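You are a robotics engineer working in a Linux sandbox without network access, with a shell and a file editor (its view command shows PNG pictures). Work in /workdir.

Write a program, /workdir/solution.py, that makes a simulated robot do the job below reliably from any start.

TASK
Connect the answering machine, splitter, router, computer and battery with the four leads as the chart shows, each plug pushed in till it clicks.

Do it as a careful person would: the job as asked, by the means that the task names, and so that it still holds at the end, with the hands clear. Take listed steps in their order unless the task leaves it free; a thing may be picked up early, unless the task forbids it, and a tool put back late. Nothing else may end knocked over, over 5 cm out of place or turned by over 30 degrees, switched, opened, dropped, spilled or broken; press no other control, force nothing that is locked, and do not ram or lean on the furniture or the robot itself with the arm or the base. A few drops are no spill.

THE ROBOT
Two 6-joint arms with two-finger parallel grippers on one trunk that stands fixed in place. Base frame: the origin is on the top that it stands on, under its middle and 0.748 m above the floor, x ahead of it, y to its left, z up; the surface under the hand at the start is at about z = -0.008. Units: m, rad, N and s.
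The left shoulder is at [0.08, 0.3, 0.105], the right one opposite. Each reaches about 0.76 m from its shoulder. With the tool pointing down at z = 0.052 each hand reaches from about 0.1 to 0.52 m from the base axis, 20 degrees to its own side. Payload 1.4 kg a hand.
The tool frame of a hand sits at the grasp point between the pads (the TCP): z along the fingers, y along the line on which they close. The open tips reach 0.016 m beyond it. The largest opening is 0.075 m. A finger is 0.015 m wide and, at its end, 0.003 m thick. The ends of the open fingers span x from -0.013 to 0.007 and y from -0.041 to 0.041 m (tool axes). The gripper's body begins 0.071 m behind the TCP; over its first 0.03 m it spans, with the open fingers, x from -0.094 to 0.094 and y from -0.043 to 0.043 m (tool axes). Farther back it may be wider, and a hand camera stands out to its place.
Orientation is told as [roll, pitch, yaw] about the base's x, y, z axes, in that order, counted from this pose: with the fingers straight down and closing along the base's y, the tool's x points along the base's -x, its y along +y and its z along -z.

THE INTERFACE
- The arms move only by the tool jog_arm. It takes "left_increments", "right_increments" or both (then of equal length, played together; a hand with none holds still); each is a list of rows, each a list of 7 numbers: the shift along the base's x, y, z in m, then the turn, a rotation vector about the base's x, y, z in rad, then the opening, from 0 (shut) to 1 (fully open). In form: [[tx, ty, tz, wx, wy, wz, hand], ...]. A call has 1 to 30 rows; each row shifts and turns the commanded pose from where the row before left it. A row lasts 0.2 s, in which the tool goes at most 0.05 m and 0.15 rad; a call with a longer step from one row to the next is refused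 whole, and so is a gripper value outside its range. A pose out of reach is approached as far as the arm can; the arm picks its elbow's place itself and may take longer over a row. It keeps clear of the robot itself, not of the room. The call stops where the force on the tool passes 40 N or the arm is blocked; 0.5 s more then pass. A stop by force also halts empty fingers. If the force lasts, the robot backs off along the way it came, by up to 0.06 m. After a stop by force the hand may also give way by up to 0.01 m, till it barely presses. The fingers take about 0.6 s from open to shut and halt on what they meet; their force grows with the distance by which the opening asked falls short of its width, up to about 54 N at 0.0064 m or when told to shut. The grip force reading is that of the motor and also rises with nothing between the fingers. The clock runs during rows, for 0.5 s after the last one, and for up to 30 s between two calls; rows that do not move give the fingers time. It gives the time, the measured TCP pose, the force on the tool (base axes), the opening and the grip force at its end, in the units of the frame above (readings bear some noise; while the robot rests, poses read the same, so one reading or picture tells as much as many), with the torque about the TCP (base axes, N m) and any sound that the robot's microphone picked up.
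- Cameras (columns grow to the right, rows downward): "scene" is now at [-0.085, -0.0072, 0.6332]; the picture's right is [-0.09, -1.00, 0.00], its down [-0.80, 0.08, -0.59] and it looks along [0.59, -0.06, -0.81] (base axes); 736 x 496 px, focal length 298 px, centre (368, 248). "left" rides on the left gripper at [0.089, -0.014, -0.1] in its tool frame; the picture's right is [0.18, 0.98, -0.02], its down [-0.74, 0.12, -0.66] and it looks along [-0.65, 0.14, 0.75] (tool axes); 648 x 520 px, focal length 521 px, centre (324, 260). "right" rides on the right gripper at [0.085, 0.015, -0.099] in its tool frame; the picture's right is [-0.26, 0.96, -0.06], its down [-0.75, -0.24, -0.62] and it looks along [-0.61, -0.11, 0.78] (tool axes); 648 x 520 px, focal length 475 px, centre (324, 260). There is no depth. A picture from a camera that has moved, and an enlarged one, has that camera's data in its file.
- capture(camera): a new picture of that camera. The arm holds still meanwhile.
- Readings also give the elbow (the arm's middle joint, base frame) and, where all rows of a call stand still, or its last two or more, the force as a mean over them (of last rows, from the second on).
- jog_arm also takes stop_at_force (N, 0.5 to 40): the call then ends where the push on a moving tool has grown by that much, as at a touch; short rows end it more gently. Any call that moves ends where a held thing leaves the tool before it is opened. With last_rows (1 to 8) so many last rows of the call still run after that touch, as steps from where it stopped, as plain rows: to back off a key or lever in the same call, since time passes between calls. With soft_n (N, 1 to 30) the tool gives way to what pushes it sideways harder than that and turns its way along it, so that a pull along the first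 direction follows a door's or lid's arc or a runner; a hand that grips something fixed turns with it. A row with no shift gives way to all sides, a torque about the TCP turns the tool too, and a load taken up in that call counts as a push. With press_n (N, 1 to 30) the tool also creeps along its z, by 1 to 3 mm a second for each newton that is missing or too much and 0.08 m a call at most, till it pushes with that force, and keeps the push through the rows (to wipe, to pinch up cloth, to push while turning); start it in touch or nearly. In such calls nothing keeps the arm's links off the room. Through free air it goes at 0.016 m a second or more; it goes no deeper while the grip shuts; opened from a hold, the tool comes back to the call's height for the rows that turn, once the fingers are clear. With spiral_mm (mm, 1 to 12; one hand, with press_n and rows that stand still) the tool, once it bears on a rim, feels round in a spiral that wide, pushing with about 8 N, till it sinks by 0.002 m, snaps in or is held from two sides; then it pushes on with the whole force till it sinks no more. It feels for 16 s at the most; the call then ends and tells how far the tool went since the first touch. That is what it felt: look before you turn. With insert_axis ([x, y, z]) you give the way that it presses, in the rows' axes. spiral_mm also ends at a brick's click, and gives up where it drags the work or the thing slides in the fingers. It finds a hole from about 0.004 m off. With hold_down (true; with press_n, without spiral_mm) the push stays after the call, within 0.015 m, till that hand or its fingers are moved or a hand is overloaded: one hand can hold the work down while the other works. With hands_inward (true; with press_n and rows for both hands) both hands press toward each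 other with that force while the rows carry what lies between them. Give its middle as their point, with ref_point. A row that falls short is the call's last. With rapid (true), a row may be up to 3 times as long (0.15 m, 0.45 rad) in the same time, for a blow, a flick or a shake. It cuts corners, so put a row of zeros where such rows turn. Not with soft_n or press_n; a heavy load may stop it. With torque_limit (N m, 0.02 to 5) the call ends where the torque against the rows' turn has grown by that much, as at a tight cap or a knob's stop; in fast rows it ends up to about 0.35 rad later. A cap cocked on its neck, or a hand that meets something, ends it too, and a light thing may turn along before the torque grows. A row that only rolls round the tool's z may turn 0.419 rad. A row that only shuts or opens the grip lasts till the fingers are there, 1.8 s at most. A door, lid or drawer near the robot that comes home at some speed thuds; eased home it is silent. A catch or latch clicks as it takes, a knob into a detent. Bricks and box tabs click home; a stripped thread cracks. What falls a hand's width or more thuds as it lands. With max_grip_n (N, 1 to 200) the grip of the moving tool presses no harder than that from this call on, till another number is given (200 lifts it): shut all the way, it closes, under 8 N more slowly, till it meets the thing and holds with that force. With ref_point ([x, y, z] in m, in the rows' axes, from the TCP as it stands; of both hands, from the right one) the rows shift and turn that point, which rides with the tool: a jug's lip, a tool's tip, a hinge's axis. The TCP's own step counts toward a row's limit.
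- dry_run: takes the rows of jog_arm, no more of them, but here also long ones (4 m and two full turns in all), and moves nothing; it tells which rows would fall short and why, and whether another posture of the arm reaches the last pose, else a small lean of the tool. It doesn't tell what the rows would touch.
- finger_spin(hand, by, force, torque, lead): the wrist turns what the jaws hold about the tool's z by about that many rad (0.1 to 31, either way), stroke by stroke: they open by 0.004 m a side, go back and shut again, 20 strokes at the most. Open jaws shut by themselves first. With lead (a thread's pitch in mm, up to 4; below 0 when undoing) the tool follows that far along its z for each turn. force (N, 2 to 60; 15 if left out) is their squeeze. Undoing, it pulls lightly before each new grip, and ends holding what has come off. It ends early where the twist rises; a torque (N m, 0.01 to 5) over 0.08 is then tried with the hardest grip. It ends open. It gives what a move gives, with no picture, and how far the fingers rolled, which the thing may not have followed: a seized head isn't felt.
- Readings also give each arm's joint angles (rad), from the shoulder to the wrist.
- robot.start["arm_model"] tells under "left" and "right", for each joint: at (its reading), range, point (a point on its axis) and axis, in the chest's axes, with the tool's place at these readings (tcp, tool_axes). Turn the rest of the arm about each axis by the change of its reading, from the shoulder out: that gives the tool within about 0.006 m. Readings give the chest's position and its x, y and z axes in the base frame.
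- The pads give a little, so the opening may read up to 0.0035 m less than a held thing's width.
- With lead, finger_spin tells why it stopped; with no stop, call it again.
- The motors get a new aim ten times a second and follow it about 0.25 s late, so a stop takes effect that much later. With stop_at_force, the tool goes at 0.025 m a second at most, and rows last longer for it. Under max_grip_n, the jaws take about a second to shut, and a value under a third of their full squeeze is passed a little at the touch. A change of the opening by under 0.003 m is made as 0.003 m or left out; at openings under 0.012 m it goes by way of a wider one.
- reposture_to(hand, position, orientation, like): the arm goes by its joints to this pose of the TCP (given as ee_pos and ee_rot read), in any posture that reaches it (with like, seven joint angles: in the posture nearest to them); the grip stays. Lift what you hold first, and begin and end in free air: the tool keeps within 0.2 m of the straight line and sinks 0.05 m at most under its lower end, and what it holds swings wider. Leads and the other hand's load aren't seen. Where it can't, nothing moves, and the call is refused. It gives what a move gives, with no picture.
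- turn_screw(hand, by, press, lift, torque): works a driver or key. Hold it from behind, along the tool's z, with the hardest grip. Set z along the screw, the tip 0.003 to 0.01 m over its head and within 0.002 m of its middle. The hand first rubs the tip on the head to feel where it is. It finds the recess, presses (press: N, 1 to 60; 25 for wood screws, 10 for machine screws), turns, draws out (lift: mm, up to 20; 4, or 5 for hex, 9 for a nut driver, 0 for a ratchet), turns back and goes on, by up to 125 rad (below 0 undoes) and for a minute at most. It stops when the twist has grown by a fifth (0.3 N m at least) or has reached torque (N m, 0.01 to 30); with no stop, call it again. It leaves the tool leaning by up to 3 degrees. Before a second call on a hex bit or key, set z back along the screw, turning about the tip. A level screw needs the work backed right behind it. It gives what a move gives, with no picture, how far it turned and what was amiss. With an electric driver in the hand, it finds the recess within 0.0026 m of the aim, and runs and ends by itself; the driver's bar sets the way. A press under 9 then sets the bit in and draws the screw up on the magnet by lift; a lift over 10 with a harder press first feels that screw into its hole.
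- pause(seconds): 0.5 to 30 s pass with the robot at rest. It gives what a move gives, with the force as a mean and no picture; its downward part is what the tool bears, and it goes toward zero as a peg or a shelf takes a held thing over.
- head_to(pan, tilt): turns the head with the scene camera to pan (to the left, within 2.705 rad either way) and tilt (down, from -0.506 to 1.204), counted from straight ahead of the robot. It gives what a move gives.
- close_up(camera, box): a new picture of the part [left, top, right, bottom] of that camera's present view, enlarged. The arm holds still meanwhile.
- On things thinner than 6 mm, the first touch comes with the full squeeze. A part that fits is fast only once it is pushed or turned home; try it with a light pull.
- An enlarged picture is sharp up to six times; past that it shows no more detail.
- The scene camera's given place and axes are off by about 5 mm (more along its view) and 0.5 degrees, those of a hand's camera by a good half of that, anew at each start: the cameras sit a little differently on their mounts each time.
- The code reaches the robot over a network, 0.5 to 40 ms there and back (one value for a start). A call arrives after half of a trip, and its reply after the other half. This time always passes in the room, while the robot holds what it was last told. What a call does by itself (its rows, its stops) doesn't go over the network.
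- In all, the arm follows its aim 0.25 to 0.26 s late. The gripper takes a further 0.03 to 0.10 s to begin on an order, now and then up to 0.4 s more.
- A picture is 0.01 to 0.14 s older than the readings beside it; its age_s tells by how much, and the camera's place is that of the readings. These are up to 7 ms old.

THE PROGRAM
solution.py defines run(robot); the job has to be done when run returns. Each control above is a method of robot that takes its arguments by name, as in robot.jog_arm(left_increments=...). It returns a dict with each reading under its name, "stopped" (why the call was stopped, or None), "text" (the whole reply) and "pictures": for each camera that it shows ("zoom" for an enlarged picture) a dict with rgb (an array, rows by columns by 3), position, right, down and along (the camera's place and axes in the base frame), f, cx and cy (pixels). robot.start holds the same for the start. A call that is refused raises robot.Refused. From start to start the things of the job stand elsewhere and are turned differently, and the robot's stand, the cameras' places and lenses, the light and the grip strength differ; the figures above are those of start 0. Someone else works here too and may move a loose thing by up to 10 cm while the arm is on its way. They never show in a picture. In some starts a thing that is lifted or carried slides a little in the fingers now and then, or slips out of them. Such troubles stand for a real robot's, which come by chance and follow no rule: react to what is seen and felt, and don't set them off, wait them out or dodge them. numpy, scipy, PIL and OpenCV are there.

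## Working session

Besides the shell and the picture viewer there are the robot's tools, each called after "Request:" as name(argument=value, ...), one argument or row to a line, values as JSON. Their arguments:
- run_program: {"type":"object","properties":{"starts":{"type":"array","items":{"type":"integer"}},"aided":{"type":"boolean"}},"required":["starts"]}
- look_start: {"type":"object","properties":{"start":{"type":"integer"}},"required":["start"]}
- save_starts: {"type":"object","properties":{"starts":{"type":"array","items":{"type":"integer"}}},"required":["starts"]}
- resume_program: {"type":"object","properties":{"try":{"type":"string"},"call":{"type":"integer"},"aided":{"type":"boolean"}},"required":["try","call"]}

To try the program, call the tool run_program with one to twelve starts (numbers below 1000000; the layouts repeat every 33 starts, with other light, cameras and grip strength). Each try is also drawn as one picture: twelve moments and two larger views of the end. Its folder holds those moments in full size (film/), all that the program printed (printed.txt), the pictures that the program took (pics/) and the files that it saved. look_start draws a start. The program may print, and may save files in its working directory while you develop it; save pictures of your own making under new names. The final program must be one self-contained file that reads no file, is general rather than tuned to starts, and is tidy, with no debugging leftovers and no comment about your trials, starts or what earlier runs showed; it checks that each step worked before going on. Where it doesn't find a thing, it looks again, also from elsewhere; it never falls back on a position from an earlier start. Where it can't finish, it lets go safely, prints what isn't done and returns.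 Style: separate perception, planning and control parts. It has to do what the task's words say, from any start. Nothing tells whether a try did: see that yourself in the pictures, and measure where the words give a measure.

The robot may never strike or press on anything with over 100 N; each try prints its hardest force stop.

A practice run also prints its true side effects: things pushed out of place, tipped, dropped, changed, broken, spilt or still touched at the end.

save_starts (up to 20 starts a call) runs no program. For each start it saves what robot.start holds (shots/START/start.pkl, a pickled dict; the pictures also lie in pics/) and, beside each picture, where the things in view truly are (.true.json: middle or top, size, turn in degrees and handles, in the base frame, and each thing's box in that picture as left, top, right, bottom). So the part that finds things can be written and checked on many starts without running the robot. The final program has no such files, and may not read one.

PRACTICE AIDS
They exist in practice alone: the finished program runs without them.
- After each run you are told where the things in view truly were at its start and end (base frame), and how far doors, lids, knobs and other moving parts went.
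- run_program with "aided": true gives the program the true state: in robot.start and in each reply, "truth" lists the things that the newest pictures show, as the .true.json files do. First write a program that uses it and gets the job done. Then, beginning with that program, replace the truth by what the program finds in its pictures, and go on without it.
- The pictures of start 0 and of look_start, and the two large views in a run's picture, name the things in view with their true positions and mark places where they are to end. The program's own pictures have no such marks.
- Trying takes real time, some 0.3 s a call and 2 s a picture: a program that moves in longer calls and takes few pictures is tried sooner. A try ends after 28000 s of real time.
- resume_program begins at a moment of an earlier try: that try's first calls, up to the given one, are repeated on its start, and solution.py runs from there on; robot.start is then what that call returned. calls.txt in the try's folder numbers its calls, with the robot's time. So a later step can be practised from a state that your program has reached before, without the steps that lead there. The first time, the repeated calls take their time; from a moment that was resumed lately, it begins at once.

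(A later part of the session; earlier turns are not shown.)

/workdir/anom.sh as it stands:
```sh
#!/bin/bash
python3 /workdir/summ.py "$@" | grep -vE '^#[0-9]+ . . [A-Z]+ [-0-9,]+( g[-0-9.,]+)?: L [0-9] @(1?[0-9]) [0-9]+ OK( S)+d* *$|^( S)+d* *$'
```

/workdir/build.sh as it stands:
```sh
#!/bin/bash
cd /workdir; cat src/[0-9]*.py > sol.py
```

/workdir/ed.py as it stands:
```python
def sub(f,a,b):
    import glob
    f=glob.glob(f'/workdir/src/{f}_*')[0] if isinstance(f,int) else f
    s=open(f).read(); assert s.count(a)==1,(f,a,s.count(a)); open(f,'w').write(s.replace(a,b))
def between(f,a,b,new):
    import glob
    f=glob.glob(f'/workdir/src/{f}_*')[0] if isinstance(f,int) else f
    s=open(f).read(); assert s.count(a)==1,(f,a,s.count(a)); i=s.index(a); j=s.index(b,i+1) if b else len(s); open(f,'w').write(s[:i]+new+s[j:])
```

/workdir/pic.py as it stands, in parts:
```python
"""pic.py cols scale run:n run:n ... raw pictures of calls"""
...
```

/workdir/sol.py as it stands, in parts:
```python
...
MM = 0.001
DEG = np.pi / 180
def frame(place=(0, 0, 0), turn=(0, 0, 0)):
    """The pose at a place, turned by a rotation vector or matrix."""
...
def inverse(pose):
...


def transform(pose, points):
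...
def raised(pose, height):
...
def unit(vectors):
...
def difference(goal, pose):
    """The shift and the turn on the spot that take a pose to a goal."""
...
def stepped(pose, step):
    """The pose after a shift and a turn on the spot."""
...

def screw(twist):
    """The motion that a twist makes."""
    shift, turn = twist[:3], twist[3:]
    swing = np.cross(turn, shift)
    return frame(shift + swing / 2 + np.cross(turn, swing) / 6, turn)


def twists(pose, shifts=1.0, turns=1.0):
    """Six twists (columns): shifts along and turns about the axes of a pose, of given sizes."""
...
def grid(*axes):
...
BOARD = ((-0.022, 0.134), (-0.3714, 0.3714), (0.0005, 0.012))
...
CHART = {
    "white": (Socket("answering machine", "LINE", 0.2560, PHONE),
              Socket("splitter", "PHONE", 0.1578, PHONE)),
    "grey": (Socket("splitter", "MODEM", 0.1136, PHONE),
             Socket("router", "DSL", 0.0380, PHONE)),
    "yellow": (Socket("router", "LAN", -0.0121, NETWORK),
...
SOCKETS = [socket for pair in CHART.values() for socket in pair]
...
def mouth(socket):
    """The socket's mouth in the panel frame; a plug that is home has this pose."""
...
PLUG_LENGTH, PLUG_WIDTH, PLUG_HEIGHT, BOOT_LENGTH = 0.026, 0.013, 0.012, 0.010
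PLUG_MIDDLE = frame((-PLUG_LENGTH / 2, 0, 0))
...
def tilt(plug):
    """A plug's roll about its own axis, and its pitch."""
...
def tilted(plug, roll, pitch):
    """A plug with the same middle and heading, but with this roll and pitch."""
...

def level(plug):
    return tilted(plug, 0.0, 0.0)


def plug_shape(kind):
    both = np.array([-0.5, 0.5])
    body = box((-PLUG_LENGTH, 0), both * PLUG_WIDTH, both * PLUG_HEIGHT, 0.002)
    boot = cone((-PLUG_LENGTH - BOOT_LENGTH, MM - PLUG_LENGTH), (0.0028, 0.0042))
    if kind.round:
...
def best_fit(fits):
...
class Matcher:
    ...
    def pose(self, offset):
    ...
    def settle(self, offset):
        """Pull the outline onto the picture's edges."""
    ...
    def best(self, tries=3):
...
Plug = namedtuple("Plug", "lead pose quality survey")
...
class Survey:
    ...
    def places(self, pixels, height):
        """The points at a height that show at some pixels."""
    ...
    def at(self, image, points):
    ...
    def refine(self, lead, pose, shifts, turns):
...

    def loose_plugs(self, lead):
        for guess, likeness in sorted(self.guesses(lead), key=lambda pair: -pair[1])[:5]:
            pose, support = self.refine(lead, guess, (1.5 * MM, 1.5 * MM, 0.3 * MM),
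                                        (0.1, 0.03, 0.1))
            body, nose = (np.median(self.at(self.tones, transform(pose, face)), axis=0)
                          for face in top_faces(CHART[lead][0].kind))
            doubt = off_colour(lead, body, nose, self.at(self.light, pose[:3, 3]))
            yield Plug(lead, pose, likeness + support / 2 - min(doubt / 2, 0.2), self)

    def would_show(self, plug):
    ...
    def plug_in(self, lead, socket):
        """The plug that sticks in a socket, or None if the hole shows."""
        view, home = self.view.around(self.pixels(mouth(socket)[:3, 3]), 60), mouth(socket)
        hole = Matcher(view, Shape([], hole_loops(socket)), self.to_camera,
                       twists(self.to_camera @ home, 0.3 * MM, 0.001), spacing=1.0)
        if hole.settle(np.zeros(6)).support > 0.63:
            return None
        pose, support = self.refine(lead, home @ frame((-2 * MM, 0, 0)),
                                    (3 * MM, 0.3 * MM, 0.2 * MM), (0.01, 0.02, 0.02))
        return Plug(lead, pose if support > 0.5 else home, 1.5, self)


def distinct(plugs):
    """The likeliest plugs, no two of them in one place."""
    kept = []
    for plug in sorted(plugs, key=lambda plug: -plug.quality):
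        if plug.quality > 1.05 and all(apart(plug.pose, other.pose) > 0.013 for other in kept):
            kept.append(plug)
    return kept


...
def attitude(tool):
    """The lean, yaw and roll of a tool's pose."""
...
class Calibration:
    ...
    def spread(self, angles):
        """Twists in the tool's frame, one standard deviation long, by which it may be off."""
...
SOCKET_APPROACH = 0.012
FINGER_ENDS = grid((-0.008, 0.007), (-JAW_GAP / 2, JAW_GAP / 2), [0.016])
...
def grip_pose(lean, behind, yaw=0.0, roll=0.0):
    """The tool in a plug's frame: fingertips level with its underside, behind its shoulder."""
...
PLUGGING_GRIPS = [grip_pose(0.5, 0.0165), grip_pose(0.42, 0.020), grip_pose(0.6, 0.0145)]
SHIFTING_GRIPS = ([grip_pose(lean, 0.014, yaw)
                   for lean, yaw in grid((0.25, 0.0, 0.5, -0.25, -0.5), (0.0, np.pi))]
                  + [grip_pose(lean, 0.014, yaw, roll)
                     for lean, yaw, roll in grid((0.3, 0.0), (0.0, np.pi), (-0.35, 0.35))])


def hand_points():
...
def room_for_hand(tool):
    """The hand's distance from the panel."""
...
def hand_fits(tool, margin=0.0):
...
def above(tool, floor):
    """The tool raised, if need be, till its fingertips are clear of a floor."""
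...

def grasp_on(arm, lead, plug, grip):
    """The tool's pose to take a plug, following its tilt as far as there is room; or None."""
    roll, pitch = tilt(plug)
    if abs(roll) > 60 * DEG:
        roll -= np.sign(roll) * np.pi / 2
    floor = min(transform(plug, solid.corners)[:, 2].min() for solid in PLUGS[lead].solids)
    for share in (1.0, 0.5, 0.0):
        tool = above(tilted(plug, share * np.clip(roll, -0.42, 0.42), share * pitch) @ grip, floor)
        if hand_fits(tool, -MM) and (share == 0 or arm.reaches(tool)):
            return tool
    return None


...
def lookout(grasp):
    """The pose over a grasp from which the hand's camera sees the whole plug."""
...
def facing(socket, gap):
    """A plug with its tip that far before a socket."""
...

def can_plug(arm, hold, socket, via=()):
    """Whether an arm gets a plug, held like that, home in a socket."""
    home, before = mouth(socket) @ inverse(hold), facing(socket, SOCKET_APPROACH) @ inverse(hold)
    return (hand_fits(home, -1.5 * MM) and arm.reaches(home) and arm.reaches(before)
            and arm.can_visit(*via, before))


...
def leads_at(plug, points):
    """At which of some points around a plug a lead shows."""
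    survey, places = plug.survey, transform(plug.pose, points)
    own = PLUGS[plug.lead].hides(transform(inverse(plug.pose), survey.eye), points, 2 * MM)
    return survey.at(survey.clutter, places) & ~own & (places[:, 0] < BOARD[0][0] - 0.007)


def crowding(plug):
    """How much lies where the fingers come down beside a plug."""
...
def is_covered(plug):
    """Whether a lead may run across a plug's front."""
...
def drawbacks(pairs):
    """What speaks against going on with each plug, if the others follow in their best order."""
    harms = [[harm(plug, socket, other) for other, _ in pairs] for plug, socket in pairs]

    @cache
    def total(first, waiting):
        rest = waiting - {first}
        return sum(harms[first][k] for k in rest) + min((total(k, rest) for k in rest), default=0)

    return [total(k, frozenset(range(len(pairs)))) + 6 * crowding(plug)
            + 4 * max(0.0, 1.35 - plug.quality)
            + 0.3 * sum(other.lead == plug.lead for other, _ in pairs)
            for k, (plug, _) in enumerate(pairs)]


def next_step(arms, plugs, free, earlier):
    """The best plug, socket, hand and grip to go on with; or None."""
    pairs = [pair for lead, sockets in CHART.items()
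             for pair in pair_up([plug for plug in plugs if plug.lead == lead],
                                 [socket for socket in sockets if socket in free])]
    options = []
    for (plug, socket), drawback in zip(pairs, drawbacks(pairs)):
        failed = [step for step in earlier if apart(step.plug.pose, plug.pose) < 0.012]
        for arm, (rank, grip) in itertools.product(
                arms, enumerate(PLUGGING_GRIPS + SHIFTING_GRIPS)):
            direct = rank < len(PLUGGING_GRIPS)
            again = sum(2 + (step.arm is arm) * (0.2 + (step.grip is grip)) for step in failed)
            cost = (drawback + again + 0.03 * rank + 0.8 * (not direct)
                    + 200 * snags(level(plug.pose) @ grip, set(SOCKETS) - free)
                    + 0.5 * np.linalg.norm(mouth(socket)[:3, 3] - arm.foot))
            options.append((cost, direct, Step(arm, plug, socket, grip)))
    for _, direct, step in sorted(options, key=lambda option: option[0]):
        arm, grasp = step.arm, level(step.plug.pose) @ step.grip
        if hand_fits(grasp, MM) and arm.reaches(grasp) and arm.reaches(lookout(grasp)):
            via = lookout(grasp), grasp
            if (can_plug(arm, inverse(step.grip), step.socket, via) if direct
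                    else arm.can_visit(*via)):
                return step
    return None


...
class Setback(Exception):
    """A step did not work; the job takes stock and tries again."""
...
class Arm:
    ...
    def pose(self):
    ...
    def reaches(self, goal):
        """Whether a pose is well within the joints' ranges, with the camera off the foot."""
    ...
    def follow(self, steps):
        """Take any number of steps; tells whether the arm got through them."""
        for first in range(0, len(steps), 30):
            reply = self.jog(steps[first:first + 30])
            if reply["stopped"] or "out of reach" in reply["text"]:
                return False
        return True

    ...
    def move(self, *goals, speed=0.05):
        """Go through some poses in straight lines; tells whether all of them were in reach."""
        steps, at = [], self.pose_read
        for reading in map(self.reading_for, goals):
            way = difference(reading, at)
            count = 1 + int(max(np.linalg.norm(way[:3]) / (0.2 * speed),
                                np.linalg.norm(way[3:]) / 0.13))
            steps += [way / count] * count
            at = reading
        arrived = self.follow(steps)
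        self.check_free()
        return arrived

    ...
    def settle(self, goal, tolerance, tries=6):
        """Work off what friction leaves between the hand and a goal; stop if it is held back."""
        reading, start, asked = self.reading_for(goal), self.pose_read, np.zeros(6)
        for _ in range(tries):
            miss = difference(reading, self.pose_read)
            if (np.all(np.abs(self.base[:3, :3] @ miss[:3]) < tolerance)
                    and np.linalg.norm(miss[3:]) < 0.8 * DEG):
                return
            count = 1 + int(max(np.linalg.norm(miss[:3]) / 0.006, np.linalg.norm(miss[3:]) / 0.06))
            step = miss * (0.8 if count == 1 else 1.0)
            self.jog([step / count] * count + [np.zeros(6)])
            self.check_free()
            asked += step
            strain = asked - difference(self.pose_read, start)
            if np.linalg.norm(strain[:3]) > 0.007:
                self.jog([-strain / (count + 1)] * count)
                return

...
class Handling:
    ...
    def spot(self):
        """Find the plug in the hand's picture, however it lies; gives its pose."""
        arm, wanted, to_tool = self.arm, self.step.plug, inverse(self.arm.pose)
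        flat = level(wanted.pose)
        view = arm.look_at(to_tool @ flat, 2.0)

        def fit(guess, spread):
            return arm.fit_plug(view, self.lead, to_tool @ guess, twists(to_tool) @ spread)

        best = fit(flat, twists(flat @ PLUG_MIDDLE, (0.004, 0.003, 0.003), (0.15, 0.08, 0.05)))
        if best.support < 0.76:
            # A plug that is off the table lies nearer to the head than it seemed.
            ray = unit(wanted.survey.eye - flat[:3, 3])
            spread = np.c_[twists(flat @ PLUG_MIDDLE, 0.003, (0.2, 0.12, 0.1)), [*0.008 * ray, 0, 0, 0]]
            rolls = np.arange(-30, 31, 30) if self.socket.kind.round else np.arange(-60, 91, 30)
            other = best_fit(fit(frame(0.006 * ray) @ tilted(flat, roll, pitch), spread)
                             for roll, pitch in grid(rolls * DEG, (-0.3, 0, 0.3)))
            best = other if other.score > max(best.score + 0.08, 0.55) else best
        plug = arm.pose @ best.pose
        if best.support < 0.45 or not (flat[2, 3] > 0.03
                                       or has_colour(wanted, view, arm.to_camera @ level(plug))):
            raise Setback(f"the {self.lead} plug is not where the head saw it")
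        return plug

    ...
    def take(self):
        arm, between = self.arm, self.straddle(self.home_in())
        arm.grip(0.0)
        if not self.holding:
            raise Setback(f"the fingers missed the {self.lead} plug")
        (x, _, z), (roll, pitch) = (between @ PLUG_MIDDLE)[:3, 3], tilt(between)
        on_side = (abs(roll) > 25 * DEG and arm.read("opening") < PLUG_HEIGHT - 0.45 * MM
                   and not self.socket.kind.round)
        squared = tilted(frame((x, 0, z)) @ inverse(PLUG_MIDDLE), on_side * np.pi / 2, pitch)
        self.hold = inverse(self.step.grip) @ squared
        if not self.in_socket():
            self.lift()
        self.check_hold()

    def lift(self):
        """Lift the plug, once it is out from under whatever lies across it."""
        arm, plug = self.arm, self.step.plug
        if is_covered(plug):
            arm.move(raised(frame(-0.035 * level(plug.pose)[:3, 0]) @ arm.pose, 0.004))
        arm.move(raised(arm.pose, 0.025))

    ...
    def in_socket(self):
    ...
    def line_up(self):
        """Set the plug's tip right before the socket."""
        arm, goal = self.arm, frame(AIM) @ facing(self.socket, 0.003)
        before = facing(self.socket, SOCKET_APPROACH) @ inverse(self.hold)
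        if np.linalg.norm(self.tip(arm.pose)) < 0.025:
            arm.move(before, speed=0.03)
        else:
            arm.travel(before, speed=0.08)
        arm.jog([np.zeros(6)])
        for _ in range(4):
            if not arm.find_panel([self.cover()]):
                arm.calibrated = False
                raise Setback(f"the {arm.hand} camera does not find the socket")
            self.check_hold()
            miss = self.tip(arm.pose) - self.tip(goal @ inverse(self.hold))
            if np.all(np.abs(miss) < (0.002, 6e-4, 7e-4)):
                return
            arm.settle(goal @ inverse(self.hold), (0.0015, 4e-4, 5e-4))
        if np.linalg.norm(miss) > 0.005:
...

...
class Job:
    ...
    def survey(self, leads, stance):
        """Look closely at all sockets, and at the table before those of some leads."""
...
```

```bash
cd /workdir && cp -r src tmp/src_024 && cat > tmp/fix25.py <<'EOF'
import sys; sys.path.insert(0,'/workdir')
from ed import *
# shapes
sub(2,'''def level(plug):
    return tilted(plug, 0.0, 0.0)
''','''def level(plug):
    return tilted(plug, 0.0, 0.0)


def hangs(plug):
    """Whether a plug is up at the sockets."""
    return plug[2, 3] > 0.03
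''')
# 1: ledge plugs
sub(4,'''            yield Plug(lead, pose, likeness + support / 2 - min(doubt / 2, 0.2), self)
''','''            yield Plug(lead, self.on_board(lead, pose),
                       likeness + support / 2 - min(doubt / 2, 0.2), self)
''')
sub(4,'''    def loose_plugs(self, lead):
''','''    def on_board(self, lead, pose):
        """A plug that seems to reach into the board lies on it, that much nearer to the head."""
        ends = transform(pose, [(CHART[lead][0].kind.length, 0, 0), (-PLUG_LENGTH, 0, 0)])
        rise = np.clip((ends[:, 0].max() - BOARD[0][0] - 0.003) * 0.6, 0, BOARD[2][1] + MM)
        ray = self.eye - pose[:3, 3]
        return frame(ray * rise / ray[2]) @ pose

    def loose_plugs(self, lead):
''')
# 2: plug in socket
between(4,'''        if hole.settle(np.zeros(6)).support > 0.63:''','''

def distinct''','''        pose, support = self.refine(lead, home @ frame((-3 * MM, 0, 0)),
                                    (3 * MM, 0.3 * MM, 0.2 * MM), (0.01, 0.02, 0.02))
        if hole.settle(np.zeros(6)).support > max(0.55, support + 0.3):
            return None
        return Plug(lead, pose if support > 0.62 else home, 1.5, self)
''')
sub(6,'''    return survey.at(survey.clutter, places) & ~own & (places[:, 0] < BOARD[0][0] - 0.007)
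''','''    on_table = (places[:, 0] < BOARD[0][0] - 0.007) & (places[:, 2] < PLUG_HEIGHT)
    return survey.at(survey.clutter, places) & ~own & on_table
''')
sub(6,'''    return [total(k, frozenset(range(len(pairs)))) + 6 * crowding(plug)
''','''    return [total(k, frozenset(range(len(pairs)))) + 6 * crowding(plug) - 4 * hangs(plug.pose)
''')
sub(6,'''                  + [grip_pose(lean, 0.014, yaw, roll)
                     for lean, yaw, roll in grid((0.3, 0.0), (0.0, np.pi), (-0.35, 0.35))])
''','''                  + [grip_pose(lean, 0.014, yaw, roll)
                     for lean, yaw, roll in grid((0.3, 0.0), (0.0, np.pi), (-0.35, 0.35))]
                  + [grip_pose(0.8, 0.02)])
''')
sub(6,'''def grasp_on(arm, lead, plug, grip):''','''def eased(tool, margin):
    """The tool, raised a little if its fingertips would meet the board's top; or None."""
    over_board = transform(tool, FINGER_ENDS)[:, 2].min() > 0.006
    for rise in (0.0, 2 * MM, 4 * MM) if over_board else (0.0,):
        if hand_fits(raised(tool, rise), margin):
            return raised(tool, rise)
    return None


def grasp_on(arm, lead, plug, grip):''')
sub(6,'''        tool = above(tilted(plug, share * np.clip(roll, -0.42, 0.42), share * pitch) @ grip, floor)
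        if hand_fits(tool, -MM) and (share == 0 or arm.reaches(tool)):
''','''        aimed_at = tilted(plug, share * np.clip(roll, -0.42, 0.42), share * pitch)
        tool = eased(above(aimed_at @ grip, floor), -MM)
        if tool is not None and (share == 0 or arm.reaches(tool)):
''')
sub(6,'''        arm, grasp = step.arm, level(step.plug.pose) @ step.grip
        if hand_fits(grasp, MM) and arm.reaches(grasp) and arm.reaches(lookout(grasp)):
''','''        arm, grasp = step.arm, eased(level(step.plug.pose) @ step.grip, MM)
        if grasp is not None and arm.reaches(grasp) and arm.reaches(lookout(grasp)):
''')
# 4
sub(6,'''def can_plug(arm, hold, socket, via=()):
    """Whether an arm gets a plug, held like that, home in a socket."""
    home, before = mouth(socket) @ inverse(hold), facing(socket, SOCKET_APPROACH) @ inverse(hold)
    return (hand_fits(home, -1.5 * MM) and arm.reaches(home) and arm.reaches(before)
''','''def suits(hold, socket, margin):
    """Whether a hand that holds a plug like that faces the socket and has room there."""
    home = mouth(socket) @ inverse(hold)
    return abs(attitude(home)[1]) < 0.5 and hand_fits(home, margin)


def can_plug(arm, hold, socket, via=()):
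    """Whether an arm gets a plug, held like that, home in a socket."""
    home, before = mouth(socket) @ inverse(hold), facing(socket, SOCKET_APPROACH) @ inverse(hold)
    return (suits(hold, socket, -1.5 * MM) and arm.reaches(home) and arm.reaches(before)
''')
sub(8,'''        if is_covered(plug):
            arm.move(raised(frame(-0.035 * level(plug.pose)[:3, 0]) @ arm.pose, 0.004))
''','''        drawn_back = raised(frame(-0.035 * level(plug.pose)[:3, 0]) @ arm.pose, 0.004)
        if is_covered(plug) and hand_fits(drawn_back):
            arm.move(drawn_back)
''')
# 3
sub(8,'''        if not self.in_socket():
            self.lift()
''','''        if not hangs(self.step.plug.pose):
            self.lift()
''')
sub(8,'''        for _ in range(4):
            if not self.in_socket():
                self.line_up()
''','''        for _ in range(4):
            if not suits(self.hold, self.socket, -0.005):
                raise Setback(f"the {self.lead} plug has shifted in the fingers")
            if not self.in_socket():
                self.line_up()
''')
sub(7,'''        """Take any number of steps; tells whether the arm got through them."""
''','''        """Take any number of steps of any length; tells whether the arm got through them."""
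        steps = [part for step in steps for part in divided(step, 0.048, 0.14)]
''')
sub(7,'''            way = difference(reading, at)
            count = 1 + int(max(np.linalg.norm(way[:3]) / (0.2 * speed),
                                np.linalg.norm(way[3:]) / 0.13))
            steps += [way / count] * count
''','''            steps += divided(difference(reading, at), 0.2 * speed, 0.13)
''')
sub(7,'''            count = 1 + int(max(np.linalg.norm(miss[:3]) / 0.006, np.linalg.norm(miss[3:]) / 0.06))
            step = miss * (0.8 if count == 1 else 1.0)
''','''            count = len(divided(miss, 0.006, 0.06))
            step = miss * (0.8 if count == 1 else 1.0)
''')
sub(1,'''def screw(twist):''','''def divided(step, shift, turn):
    """A step as equal parts, none of which shifts or turns by more than given."""
    count = 1 + int(max(np.linalg.norm(step[:3]) / shift, np.linalg.norm(step[3:]) / turn))
    return [step / count] * count


def screw(twist):''')
# 5
between(8,'''            # A plug that is off the table lies nearer''','''            best = other if''','''            other = best_fit(itertools.starmap(fit, odd_poses(wanted)))
''')
sub(8,'''        if best.support < 0.45 or not (flat[2, 3] > 0.03
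''','''        if best.support < 0.45 or not (hangs(flat)
''')
sub(4,'''def distinct(plugs):''','''def odd_poses(plug):
    """Tilted and raised poses that look much the same from the head, each with its spread."""
    flat = level(plug.pose)
    ray = unit(plug.survey.eye - flat[:3, 3])
    across = unit(np.cross(ray, flat[:3, 0]))
    rolls = range(-30, 31, 30) if CHART[plug.lead][0].kind.round else range(-60, 91, 30)
    for roll, pitch in grid(rolls, (-0.3, 0, 0.3, 0.6)):
        middle = stepped(flat @ PLUG_MIDDLE, np.r_[0.006 * ray, pitch * across])
        guess = tilted(middle @ inverse(PLUG_MIDDLE), roll * DEG, tilt(middle)[1])
        yield guess, np.c_[twists(guess @ PLUG_MIDDLE, 0.003, (0.2, 0.12, 0.1)),
                           [*0.008 * ray, 0, 0, 0]]


def distinct(plugs):''')
EOF
python3 tmp/fix25.py && ./build.sh && python3 -c "
import sol
from sol import *
for s in SOCKETS:
    print(s.label,[round(room_for_hand(mouth(s)@g)*1000,1) for g in PLUGGING_GRIPS],[ (lambda t: None if t is None else round(t[2,3]*1000))(eased(frame((-s.kind.length-.001,s.y,.018))@g,MM)) for g in PLUGGING_GRIPS+SHIFTING_GRIPS[-1:]])
" && cat solution.py
```

```text
LINE [np.float64(5.5), np.float64(6.5), np.float64(7.0)] [29, 29, 29, None]
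PHONE [np.float64(5.5), np.float64(6.5), np.float64(7.0)] [29, 29, 29, None]
MODEM [np.float64(5.5), np.float64(6.5), np.float64(7.0)] [29, 29, 29, None]
DSL [np.float64(5.5), np.float64(6.5), np.float64(7.0)] [29, 29, 29, None]
LAN [np.float64(5.5), np.float64(6.5), np.float64(7.0)] [29, 29, 29, None]
LAN [np.float64(5.5), np.float64(6.5), np.float64(7.0)] [29, 29, 29, None]
POWER [np.float64(5.5), np.float64(6.5), np.float64(7.0)] [29, 29, 29, None]
OUTPUT [np.float64(2.9), np.float64(3.1), np.float64(5.4)] [29, 29, 29, None]
import sys; sys.path.insert(0,'/workdir')
import hooks, sol
def run(robot):
    sol.MOST_ROUNDS=22
    r=hooks.install(robot); hooks.trouble(int(abs(sum(robot.start['left_force']))*1000+robot.start['left_ee_pos'][2]*1e5))
    sol.run(r)
```

```bash
cd /workdir && python3 -c "
import sol
from sol import *
G=PLUGGING_GRIPS+SHIFTING_GRIPS[:-1]+[grip_pose(0.72,0.02),grip_pose(0.8,0.02)]
print(len(G))
for s in (SOCKETS[0],SOCKETS[4],SOCKETS[7]):
  for yaw in (0,20,40,60,80,90):
    for gap in (-0.002,0.001,0.005):
        p=frame((-gap-0.004*np.sin(yaw*DEG),s.y,.019),(0,0,yaw*DEG))@frame((-s.kind.length,0,0))
        print(s.label,yaw,gap,[k for k,g in enumerate(G) if eased(p@g,MM) is not None])
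"
```

```text
23
LINE 0 -0.002 [0, 1, 2, 4, 6, 7, 10, 12, 19, 20, 21]
LINE 0 0.001 [0, 1, 2, 4, 6, 7, 10, 12, 19, 20, 21]
LINE 0 0.005 [0, 1, 2, 4, 6, 7, 10, 12, 19, 20, 21]
LINE 20 -0.002 [0, 2, 6, 10, 12, 19, 21]
LINE 20 0.001 [0, 1, 2, 6, 7, 10, 12, 19, 21]
LINE 20 0.005 [0, 1, 2, 6, 7, 10, 12, 13, 19, 21]
LINE 40 -0.002 [10, 12, 19, 21]
LINE 40 0.001 [2, 10, 12, 15, 19, 21]
LINE 40 0.005 [0, 2, 6, 7, 10, 12, 13, 15, 19, 21]
LINE 60 -0.002 []
LINE 60 0.001 [12, 13, 19]
LINE 60 0.005 [12, 13, 15, 19, 21]
LINE 80 -0.002 []
LINE 80 0.001 []
LINE 80 0.005 [13]
LINE 90 -0.002 []
LINE 90 0.001 []
LINE 90 0.005 []
LAN 0 -0.002 [0, 1, 2, 4, 6, 7, 10, 12, 19, 20, 21]
LAN 0 0.001 [0, 1, 2, 4, 6, 7, 10, 12, 19, 20, 21]
LAN 0 0.005 [0, 1, 2, 4, 6, 7, 10, 12, 19, 20, 21]
LAN 20 -0.002 [0, 2, 6, 10, 12, 19, 21]
LAN 20 0.001 [0, 1, 2, 6, 7, 10, 12, 15, 19, 21]
LAN 20 0.005 [0, 1, 2, 6, 7, 10, 12, 13, 15, 19, 21]
LAN 40 -0.002 [10, 12, 19, 21]
LAN 40 0.001 [2, 10, 12, 19, 21]
LAN 40 0.005 [0, 2, 6, 7, 10, 12, 13, 19, 21]
LAN 60 -0.002 []
LAN 60 0.001 [12, 13, 19]
LAN 60 0.005 [12, 13, 19, 21]
LAN 80 -0.002 []
LAN 80 0.001 []
LAN 80 0.005 [13]
LAN 90 -0.002 []
LAN 90 0.001 []
LAN 90 0.005 []
OUTPUT 0 -0.002 [0, 2, 6, 7, 10, 12, 19, 20, 21]
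OUTPUT 0 0.001 [0, 1, 2, 4, 6, 7, 10, 12, 19, 20, 21]
OUTPUT 0 0.005 [0, 1, 2, 4, 6, 7, 10, 12, 19, 20, 21]
OUTPUT 20 -0.002 [2, 6, 10, 12, 19, 21]
OUTPUT 20 0.001 [2, 6, 10, 12, 19, 21]
OUTPUT 20 0.005 [0, 2, 6, 7, 10, 12, 19, 21]
OUTPUT 40 -0.002 [10, 12, 19, 21]
OUTPUT 40 0.001 [10, 12, 19, 21]
OUTPUT 40 0.005 [2, 10, 12, 19, 21]
OUTPUT 60 -0.002 []
OUTPUT 60 0.001 [19]
OUTPUT 60 0.005 [12, 13, 19, 21]
OUTPUT 80 -0.002 []
OUTPUT 80 0.001 []
OUTPUT 80 0.005 [13]
OUTPUT 90 -0.002 []
OUTPUT 90 0.001 []
OUTPUT 90 0.005 []
```

```bash
cd /workdir && python3 -c "
from ed import *
sub(6,'''(-0.35, 0.35))]
                  + [grip_pose(0.8, 0.02)])''','''(-0.35, 0.35))]
                  + [grip_pose(0.72, 0.02)])''')
" && ./build.sh
```

```text
(no output)
```

Request:
run_program(
  starts=[100,105,110,120,131],
  aided=true,
)

```text
start 100: the program ran to its end; ended at 858 s after 845 calls; force stops 0; side effects: none; picture: runs/025_start100/film.png
truly, at the start (base frame, m): white phone lead middle [0.246, 0.409, 0.002]; white phone plug middle [0.335, 0.426, 0.006], turned -109.0 degrees; white phone plug middle [0.33, 0.366, 0.006], turned -87.0 degrees; grey phone lead middle [0.252, 0.247, 0.002]; grey phone plug middle [0.338, 0.289, 0.006], turned -108.0 degrees; grey phone plug middle [0.341, 0.169, 0.006], turned -100.0 degrees; yellow network lead middle [0.217, 0.02, 0.002]; yellow network plug middle [0.313, 0.073, 0.006], turned -95.0 degrees; yellow network plug middle [0.303, -0.047, 0.006], turned -95.0 degrees; black power lead middle [0.13, 0.009, 0.003]; black power plug middle [0.249, -0.003, 0.006], turned -148.0 degrees; black power plug middle [0.124, -0.118, 0.006], turned -151.0 degrees; wiring chart middle [0.665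, 0.143, 0.159], turned -101.0 degrees
truly, at the end (base frame, m): white phone lead middle [0.335, 0.322, 0.029]; white phone plug middle [0.429, 0.357, 0.045], turned -97.0 degrees; white phone plug middle [0.418, 0.259, 0.045], turned -97.0 degrees; grey phone lead middle [0.319, 0.189, 0.027]; grey phone plug middle [0.411, 0.216, 0.045], turned -97.0 degrees; grey phone plug middle [0.403, 0.141, 0.045], turned -96.0 degrees; yellow network lead middle [0.302, 0.025, 0.024]; yellow network plug middle [0.398, 0.091, 0.045], turned -97.0 degrees; yellow network plug middle [0.379, -0.062, 0.045], turned -97.0 degrees; black power lead middle [0.295, -0.061, 0.029]; black power plug middle [0.39, 0.042, 0.045], turned -97.0 degrees; black power plug middle [0.364, -0.17, 0.045], turned -96.0 degrees

start 105: the program ran to its end; ended at 552 s after 542 calls; force stops 0; side effects: none; picture: runs/025_start105/film.png
truly, at the start (base frame, m): white phone lead middle [0.217, 0.219, -0.004]; white phone plug middle [0.278, 0.332, -0.002], turned -54.0 degrees; white phone plug middle [0.329, 0.128, -0.001], turned -116.0 degrees; grey phone lead middle [0.215, 0.105, -0.004]; grey phone plug middle [0.297, 0.098, -0.001], turned -132.0 degrees; grey phone plug middle [0.293, 0.054, -0.002], turned -93.0 degrees; yellow network lead middle [0.228, -0.175, -0.005]; yellow network plug middle [0.343, -0.179, -0.002], turned -97.0 degrees; yellow network plug middle [0.262, -0.174, -0.002], turned -43.0 degrees; black power lead middle [0.232, -0.366, -0.005]; black power plug middle [0.329, -0.325, -0.002], turned -100.0 degrees; black power plug middle [0.296, -0.386, -0.002], turned -56.0 degrees; wiring chart middle [0.666, -0.068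, 0.156], turned -82.0 degrees
truly, at the end (base frame, m): white phone lead middle [0.297, 0.117, 0.017]; white phone plug middle [0.38, 0.175, 0.038], turned -84.0 degrees; white phone plug middle [0.39, 0.077, 0.038], turned -84.0 degrees; grey phone lead middle [0.311, -0.012, 0.019]; grey phone plug middle [0.395, 0.034, 0.038], turned -85.0 degrees; grey phone plug middle [0.403, -0.041, 0.038], turned -84.0 degrees; yellow network lead middle [0.33, -0.167, 0.015]; yellow network plug middle [0.408, -0.091, 0.038], turned -84.0 degrees; yellow network plug middle [0.424, -0.245, 0.038], turned -84.0 degrees; black power lead middle [0.343, -0.257, 0.022]; black power plug middle [0.412, -0.141, 0.038], turned -84.0 degrees; black power plug middle [0.434, -0.353, 0.038], turned -84.0 degrees

start 110: the program ran to its end; ended at 971 s after 900 calls; force stops 0; side effects: none; picture: runs/025_start110/film.png
truly, at the start (base frame, m): white phone lead middle [0.195, 0.252, 0.002]; white phone plug middle [0.296, 0.329, 0.005], turned -90.0 degrees; white phone plug middle [0.275, 0.159, 0.005], turned -91.0 degrees; grey phone lead middle [0.207, 0.035, 0.003]; grey phone plug middle [0.285, 0.114, 0.005], turned -79.0 degrees; grey phone plug middle [0.307, -0.005, 0.005], turned -77.0 degrees; yellow network lead middle [0.19, -0.118, 0.002]; yellow network plug middle [0.282, -0.058, 0.006], turned -91.0 degrees; yellow network plug middle [0.282, -0.178, 0.005], turned -90.0 degrees; black power lead middle [0.192, -0.314, 0.002]; black power plug middle [0.273, -0.297, 0.005], turned -133.0 degrees; wiring chart middle [0.661, -0.094, 0.156], turned -98.0 degrees
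truly, at the end (base frame, m): white phone lead middle [0.34, 0.166, 0.022]; white phone plug middle [0.434, 0.201, 0.045], turned -96.0 degrees; white phone plug middle [0.424, 0.104, 0.045], turned -96.0 degrees; grey phone lead middle [0.328, 0.029, 0.025]; grey phone plug middle [0.419, 0.06, 0.045], turned -96.0 degrees; grey phone plug middle [0.411, -0.014, 0.045], turned -96.0 degrees; yellow network lead middle [0.304, -0.133, 0.017]; yellow network plug middle [0.382, -0.013, 0.014], turned -43.0 degrees; yellow network plug middle [0.391, -0.218, 0.045], turned -97.0 degrees; black power lead middle [0.308, -0.215, 0.03]; black power plug middle [0.4, -0.114, 0.045], turned -96.0 degrees; black power plug middle [0.378, -0.325, 0.045], turned -97.0 degrees

start 120: the program ran to its end; ended at 608 s after 605 calls; force stops 0; side effects: none; picture: runs/025_start120/film.png
truly, at the start (base frame, m): white phone lead middle [0.157, -0.012, -0.006]; white phone plug middle [0.178, 0.078, -0.003], turned -42.0 degrees; white phone plug middle [0.213, 0.049, -0.003], turned 10.0 degrees; grey phone lead middle [0.247, -0.211, -0.006]; grey phone plug middle [0.241, -0.139, -0.003], turned -47.0 degrees; grey phone plug middle [0.348, -0.134, -0.003], turned -27.0 degrees; yellow network lead middle [0.353, -0.331, -0.004]; yellow network plug middle [0.389, -0.227, -0.003], turned -44.0 degrees; yellow network plug middle [0.455, -0.31, -0.002], turned -39.0 degrees; black power lead middle [0.398, -0.445, -0.006]; black power plug middle [0.458, -0.351, -0.003], turned -58.0 degrees; wiring chart middle [0.596, 0.088, 0.149], turned -54.0 degrees
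truly, at the end (base frame, m): white phone lead middle [0.211, 0.02, 0.016]; white phone plug middle [0.256, 0.107, 0.037], turned -52.0 degrees; white phone plug middle [0.317, 0.03, 0.037], turned -51.0 degrees; grey phone lead middle [0.298, -0.089, 0.014]; grey phone plug middle [0.344, -0.005, 0.037], turned -52.0 degrees; grey phone plug middle [0.39, -0.064, 0.037], turned -51.0 degrees; yellow network lead middle [0.398, -0.213, 0.016]; yellow network plug middle [0.423, -0.103, 0.037], turned -51.0 degrees; yellow network plug middle [0.519, -0.224, 0.037], turned -52.0 degrees; black power lead middle [0.456, -0.276, 0.019]; black power plug middle [0.452, -0.143, 0.037], turned -51.0 degrees; black power plug middle [0.585, -0.31, 0.037], turned -52.0 degrees

start 131: the program ran to its end; ended at 1115 s after 1023 calls; force stops 0; side effects: none; picture: runs/025_start131/film.png
truly, at the start (base frame, m): white phone lead middle [0.221, 0.257, -0.006]; white phone plug middle [0.273, 0.283, -0.003], turned -121.0 degrees; white phone plug middle [0.336, 0.178, -0.003], turned -111.0 degrees; grey phone lead middle [0.181, -0.026, -0.005]; grey phone plug middle [0.267, 0.057, -0.002], turned -74.0 degrees; grey phone plug middle [0.278, -0.103, -0.003], turned -106.0 degrees; yellow network lead middle [0.241, 0.018, -0.006]; yellow network plug middle [0.31, 0.068, -0.003], turned -104.0 degrees; yellow network plug middle [0.349, -0.06, -0.003], turned -102.0 degrees; black power lead middle [0.241, -0.408, -0.006]; black power plug middle [0.308, -0.303, -0.003], turned -66.0 degrees; black power plug middle [0.344, -0.47, -0.003], turned -65.0 degrees; wiring chart middle [0.65, -0.004, 0.159], turned -87.0 degrees
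truly, at the end (base frame, m): white phone lead middle [0.296, 0.204, 0.015]; white phone plug middle [0.382, 0.258, 0.037], turned -87.0 degrees; white phone plug middle [0.387, 0.16, 0.037], turned -88.0 degrees; grey phone lead middle [0.304, 0.072, 0.02]; grey phone plug middle [0.39, 0.116, 0.037], turned -87.0 degrees; grey phone plug middle [0.394, 0.041, 0.037], turned -87.0 degrees; yellow network lead middle [0.315, -0.089, 0.014]; yellow network plug middle [0.397, -0.009, 0.037], turned -86.0 degrees; yellow network plug middle [0.407, -0.163, 0.037], turned -87.0 degrees; black power lead middle [0.324, -0.164, 0.02]; black power plug middle [0.399, -0.059, 0.037], turned -86.0 degrees; black power plug middle [0.411, -0.271, 0.037], turned -87.0 degrees
```

```bash
cd /workdir && ls runs | tail -6 && ./anom.sh runs/025*
```

```text
024_start131
025_start100
025_start105
025_start110
025_start120
025_start131
== runs/025_start100
#246 l w PHONE -101,256,10: <DROP way> thud@1 <white plug slipped out of the fingers.> S 
#280 l w PHONE -51,196,4: L <DROP before> 18 <white plug slipped out of the fingers.> S S S S S 
#444 l b POWER -100,-114,-42: L 1 3 @16 8 OK S S S S Sd 
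#527 r b OUTPUT -251,-263,-96 g-0.0,3.14: <DROP lift> <black plug slipped out of the fingers.> S S S S S 
#590 l w PHONE -39,161,179 g0.5,3.14: <Trying again, as there is no room for the hand at the white plug.> S S S S Sdddd p31
#651 r b OUTPUT -245,-266,-96 g-0.25,3.14: LAY -60,-276,-20 S S S S S 
#787 l w PHONE -39,161,-177 g0.5,3.14: LAY -60,173,-80 <white plug does not show between the fingers.> S p39
#845 None <All four leads are plugged in.> 
== runs/025_start105
#15 r g DSL -101,143,-9: <DROP lift> <grey plug slipped out of the fingers.> S 
#55 r y LAN -76,-95,-14: L 6 <DROP half> <yellow plug slipped out of the fingers.> S 
#106 r y LAN -5,-12,-0: 6 @13 10 OK S 
#277 l g MODEM -95,179,-51: <DROP way> <grey plug slipped out of the fingers.> S 
#321 l g MODEM -106,170,-54: <covered> L 6 @12 11 OK S 
#370 r g DSL -109,128,24: L 6 <DROP half> <grey plug slipped out of the fingers.> S 
#413 r g DSL -1,38,0: 6 @10 10 OK S 
#542 None <All four leads are plugged in.> 
== runs/025_start110
#72 r y LAN -113,-6,27: <DROP lift> <yellow plug slipped out of the fingers.> S 
#152 r g DSL -106,46,45: L 6 <DROP half> <grey plug slipped out of the fingers.> S S S S S 
#240 r g DSL -4,38,0: 6 @10 10 OK S S S S S 
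#307 l w LINE -154,369,6: L <DROP before> 20 <white plug slipped out of the fingers.> S S S S S 
#529 r b POWER -103,-252,-32: L <DROP before> 16 <black plug slipped out of the fingers.> S S S S S 
#797 r y LAN -31,49,57 g0.6,0.0: <slide -0.016> <slide 0.013> <fingers did not get down around the yellow plug.> S S S S S p51
#861 None S S S S S 
#900 None <Not done: the yellow lead is not in LAN of the router.> 
== runs/025_start120
#40 r g MODEM -166,73,5: <DROP way> <grey plug slipped out of the fingers.> Sd 
#84 r g MODEM -94,96,4: <DROP way> <grey plug slipped out of the fingers.> S 
#175 r g DSL -71,9,2: L -1 5 @12 9 OK S 
#227 r w PHONE -78,249,62: <DROP way> thud@1 <white plug slipped out of the fingers.> S 
#258 r w PHONE -57,213,45: L <DROP before> 20 <white plug slipped out of the fingers.> S 
#402 r y LAN -105,-87,8: <covered> L 5 @23 10 OK S 
#456 r y LAN -99,-193,-33: <covered> L 5 @17 10 OK S 
#552 r b OUTPUT -172,-302,-98: L -1 4 @14 8 OK S 
#605 None <All four leads are plugged in.> 
== runs/025_start131
#71 l w LINE -86,294,18: L <DROP before> 17 <white plug slipped out of the fingers.> S S S S S 
#159 r y LAN -86,67,-17: L 5 <DROP half> <yellow plug slipped out of the fingers.> S S S S S 
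#269 r y LAN -6,-12,-1: 5 @13 10 OK S S S S S 
#502 r b OUTPUT -82,-465,22: L <DROP before> 14 <black plug slipped out of the fingers.> S S S S S 
#579 r b OUTPUT -46,-255,47: L -1 3 @14 7 OK S S S S S 
#765 l w LINE -40,254,178 g0.5,3.14: <covered> LAY -60,271,80 S S S S S p47
#904 l g DSL -125,-104,-64: <covered> <DROP lift> <grey plug slipped out of the fingers.> S S S S S 
#969 l g DSL -133,-72,-53: <slide -0.016> <covered> L 5 @16 10 OK S 
#1023 None <All four leads are plugged in.> 
```

```bash
cd /workdir && python3 summ.py runs/025_start110 | cut -c1-150; ls runs/025_start110/dbg | grep -E 'top|08[01]' | tr '\n' ' '; grep seen runs/025_start110/log.txt | cut -c1-150
```

```text
== runs/025_start110
 S 
#14 r y LAN -115,-138,5: L 4 @11 10 OK S 
#72 r y LAN -113,-6,27: <DROP lift> <yellow plug slipped out of the fingers.> S 
#97 l g MODEM -144,158,32: L 5 @16 11 OK S 
#152 r g DSL -106,46,45: L 6 <DROP half> <grey plug slipped out of the fingers.> S S S S S 
#240 r g DSL -4,38,0: 6 @10 10 OK S S S S S 
#307 l w LINE -154,369,6: L <DROP before> 20 <white plug slipped out of the fingers.> S S S S S 
#380 l w PHONE -150,183,-4: L 5 @13 10 OK S S S S S 
#450 r b OUTPUT -110,-395,-40: L 3 @15 9 OK S S S S S 
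#529 r b POWER -103,-252,-32: L <DROP before> 16 <black plug slipped out of the fingers.> S S S S S 
#620 r b POWER -12,-100,14: L 4 @12 9 OK S S S S S 
#710 l w LINE -50,228,-48: L 6 @14 9 OK S S S S S 
#797 r y LAN -31,49,57 g0.6,0.0: <slide -0.016> <slide 0.013> <fingers did not get down around the yellow plug.> S S S S S p51
#861 None S S S S S 
#900 None <Not done: the yellow lead is not in LAN of the router.> 
0013_top.jpg 0071_top.jpg 0096_top.jpg 0151_top.jpg 0206_top.jpg 0213_top.jpg 0221_top.jpg 0229_top.jpg 0237_top.jpg 0273_top.jpg 0280_top.jpg 0288_top.jpg 0296_top.jpg 0304_top.jpg 0346_top.jpg 0353_top.jpg 0361_top.jpg 0369_top.jpg 0377_top.jpg 0416_top.jpg 0423_top.jpg 0431_top.jpg 0439_top.jpg 0447_top.jpg 0495_top.jpg 0502_top.jpg 0510_top.jpg 0518_top.jpg 0526_top.jpg 0586_top.jpg 0593_top.jpg 0601_top.jpg 0609_top.jpg 0617_top.jpg 0676_top.jpg 0683_top.jpg 0691_top.jpg 0699_top.jpg 0707_top.jpg 0763_top.jpg 0770_top.jpg 0778_top.jpg 0786_top.jpg 0794_top.jpg 0800_panel.jpg 0801_plug.jpg 0805_plug.jpg 0810_plug.jpg 0819_plug.jpg 0831_top.jpg 0838_top.jpg 0845_top.jpg 0852_top.jpg 0859_top.jpg 0867_top.jpg 0874_top.jpg 0882_top.jpg 0890_top.jpg 0898_top.jpg  seen#13 w:1.43:-0.11 y:1.43:-0.49 w:1.43:-0.04 b:1.42:-1.56 y:1.40:-0.48 g:1.35:-0.63 g:1.32:-0.59 b:1.30:-1.44
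 seen#71 w:1.43:-0.06 y:1.42:-0.52 w:1.42:-0.11 b:1.42:-1.56 g:1.41:-0.64 b:1.30:-1.43 g:1.30:-0.60
 seen#96 y:1.44:-0.52 w:1.43:-0.05 w:1.42:-0.11 b:1.41:-1.55 g:1.40:-0.64 g:1.35:-0.59 b:1.30:-1.42
 seen#151 w:1.43:-0.05 w:1.42:-0.11 b:1.42:-1.54 y:1.40:-0.52 g:1.32:-0.59 b:1.31:-1.42
 seen#206 g:1.50:-0.58 w:1.44:-0.05 w:1.41:-0.11 b:1.40:-1.55 b:1.30:-1.41 y:1.09:-0.71
 seen#213 g:1.50:-0.58 w:1.44:-0.05 w:1.41:-0.11 b:1.40:-1.55 b:1.30:-1.41 y:1.15:-0.71
 seen#221 g:1.50:-0.58 w:1.44:-0.05 w:1.41:-0.11 b:1.40:-1.55 b:1.30:-1.41 y:1.15:-0.71
 seen#229 g:1.50:-0.58 w:1.44:-0.05 w:1.41:-0.11 b:1.40:-1.55 b:1.30:-1.41 y:1.15:-0.71
 seen#237 g:1.50:-0.58 w:1.44:-0.05 w:1.41:-0.11 b:1.40:-1.55 b:1.30:-1.41 y:1.15:-0.71
 seen#273 w:1.44:-0.04 b:1.42:-1.54 w:1.41:-0.11 b:1.30:-1.41 y:1.05:-0.77
 seen#280 w:1.44:-0.04 b:1.42:-1.54 w:1.41:-0.11 b:1.30:-1.41 y:1.06:-0.75
 seen#288 w:1.44:-0.04 b:1.42:-1.54 w:1.41:-0.11 b:1.30:-1.41 y:1.08:-0.61
 seen#296 w:1.44:-0.04 b:1.42:-1.54 w:1.41:-0.11 b:1.30:-1.41 y:1.08:-0.61
 seen#304 w:1.44:-0.04 b:1.42:-1.54 w:1.41:-0.11 b:1.30:-1.41 y:1.08:-0.61
 seen#346 b:1.41:-1.55 w:1.40:-0.05 w:1.38:-0.10 b:1.31:-1.42 w:1.07:-0.11
 seen#353 b:1.41:-1.55 w:1.40:-0.05 w:1.38:-0.10 b:1.31:-1.42 w:1.07:-0.11
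 seen#361 b:1.41:-1.55 w:1.40:-0.05 w:1.38:-0.10 b:1.31:-1.42 w:1.07:-0.11 y:1.06:-0.63
 seen#369 b:1.41:-1.55 w:1.40:-0.05 w:1.38:-0.10 b:1.31:-1.42 w:1.07:-0.11 y:1.06:-0.63
 seen#377 b:1.41:-1.55 w:1.40:-0.05 w:1.38:-0.10 b:1.31:-1.42 y:1.08:-0.67 w:1.07:-0.11
 seen#416 w:1.45:-0.10 b:1.41:-1.55 b:1.31:-1.41 y:1.08:-0.71
 seen#423 w:1.45:-0.10 b:1.41:-1.55 b:1.31:-1.41 y:1.08:-0.71
 seen#431 w:1.45:-0.10 b:1.41:-1.55 b:1.31:-1.41 y:1.08:-0.61
 seen#439 w:1.45:-0.10 b:1.41:-1.55 b:1.31:-1.41 y:1.08:-0.61
 seen#447 w:1.45:-0.10 b:1.41:-1.55 b:1.31:-1.41 y:1.08:-0.61
 seen#495 w:1.45:-0.09 b:1.33:-1.56 y:1.10:-0.71
 seen#502 w:1.45:-0.09 b:1.33:-1.56 y:1.10:-0.71
 seen#510 w:1.45:-0.09 b:1.33:-1.56 y:1.10:-0.71
 seen#518 w:1.45:-0.09 b:1.33:-1.56 y:1.10:-0.71
 seen#526 w:1.45:-0.09 b:1.33:-1.56 y:1.10:-0.71
 seen#586 w:1.45:-0.10 b:1.26:-1.46 y:1.06:-0.71
 seen#593 w:1.45:-0.10 b:1.26:-1.46 y:1.06:-0.71
 seen#601 w:1.45:-0.10 b:1.26:-1.46 y:1.06:-0.71
 seen#609 w:1.45:-0.10 b:1.26:-1.46 y:1.06:-0.71
 seen#617 w:1.45:-0.10 b:1.26:-1.46 y:1.07:-0.65
 seen#676 w:1.45:-0.09
 seen#683 w:1.45:-0.09
 seen#691 w:1.45:-0.09
 seen#699 w:1.45:-0.09
 seen#707 w:1.45:-0.09
 seen#763 
 seen#770 y:1.05:-0.75
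 seen#778 y:1.05:-0.75
 seen#786 y:1.05:-0.75
 seen#794 y:1.05:-0.75
 seen#831 
 seen#838 
 seen#845 
 seen#852 
 seen#859 
 seen#867 
 seen#874 
 seen#882 
 seen#890 
 seen#898 
```

```bash
cd /workdir && python3 pic.py 3 1 025_start110:d151@-80,20,90 d206@-80,20,90 d831@-80,20,90 801 805 819
```

```text
(no output)
```

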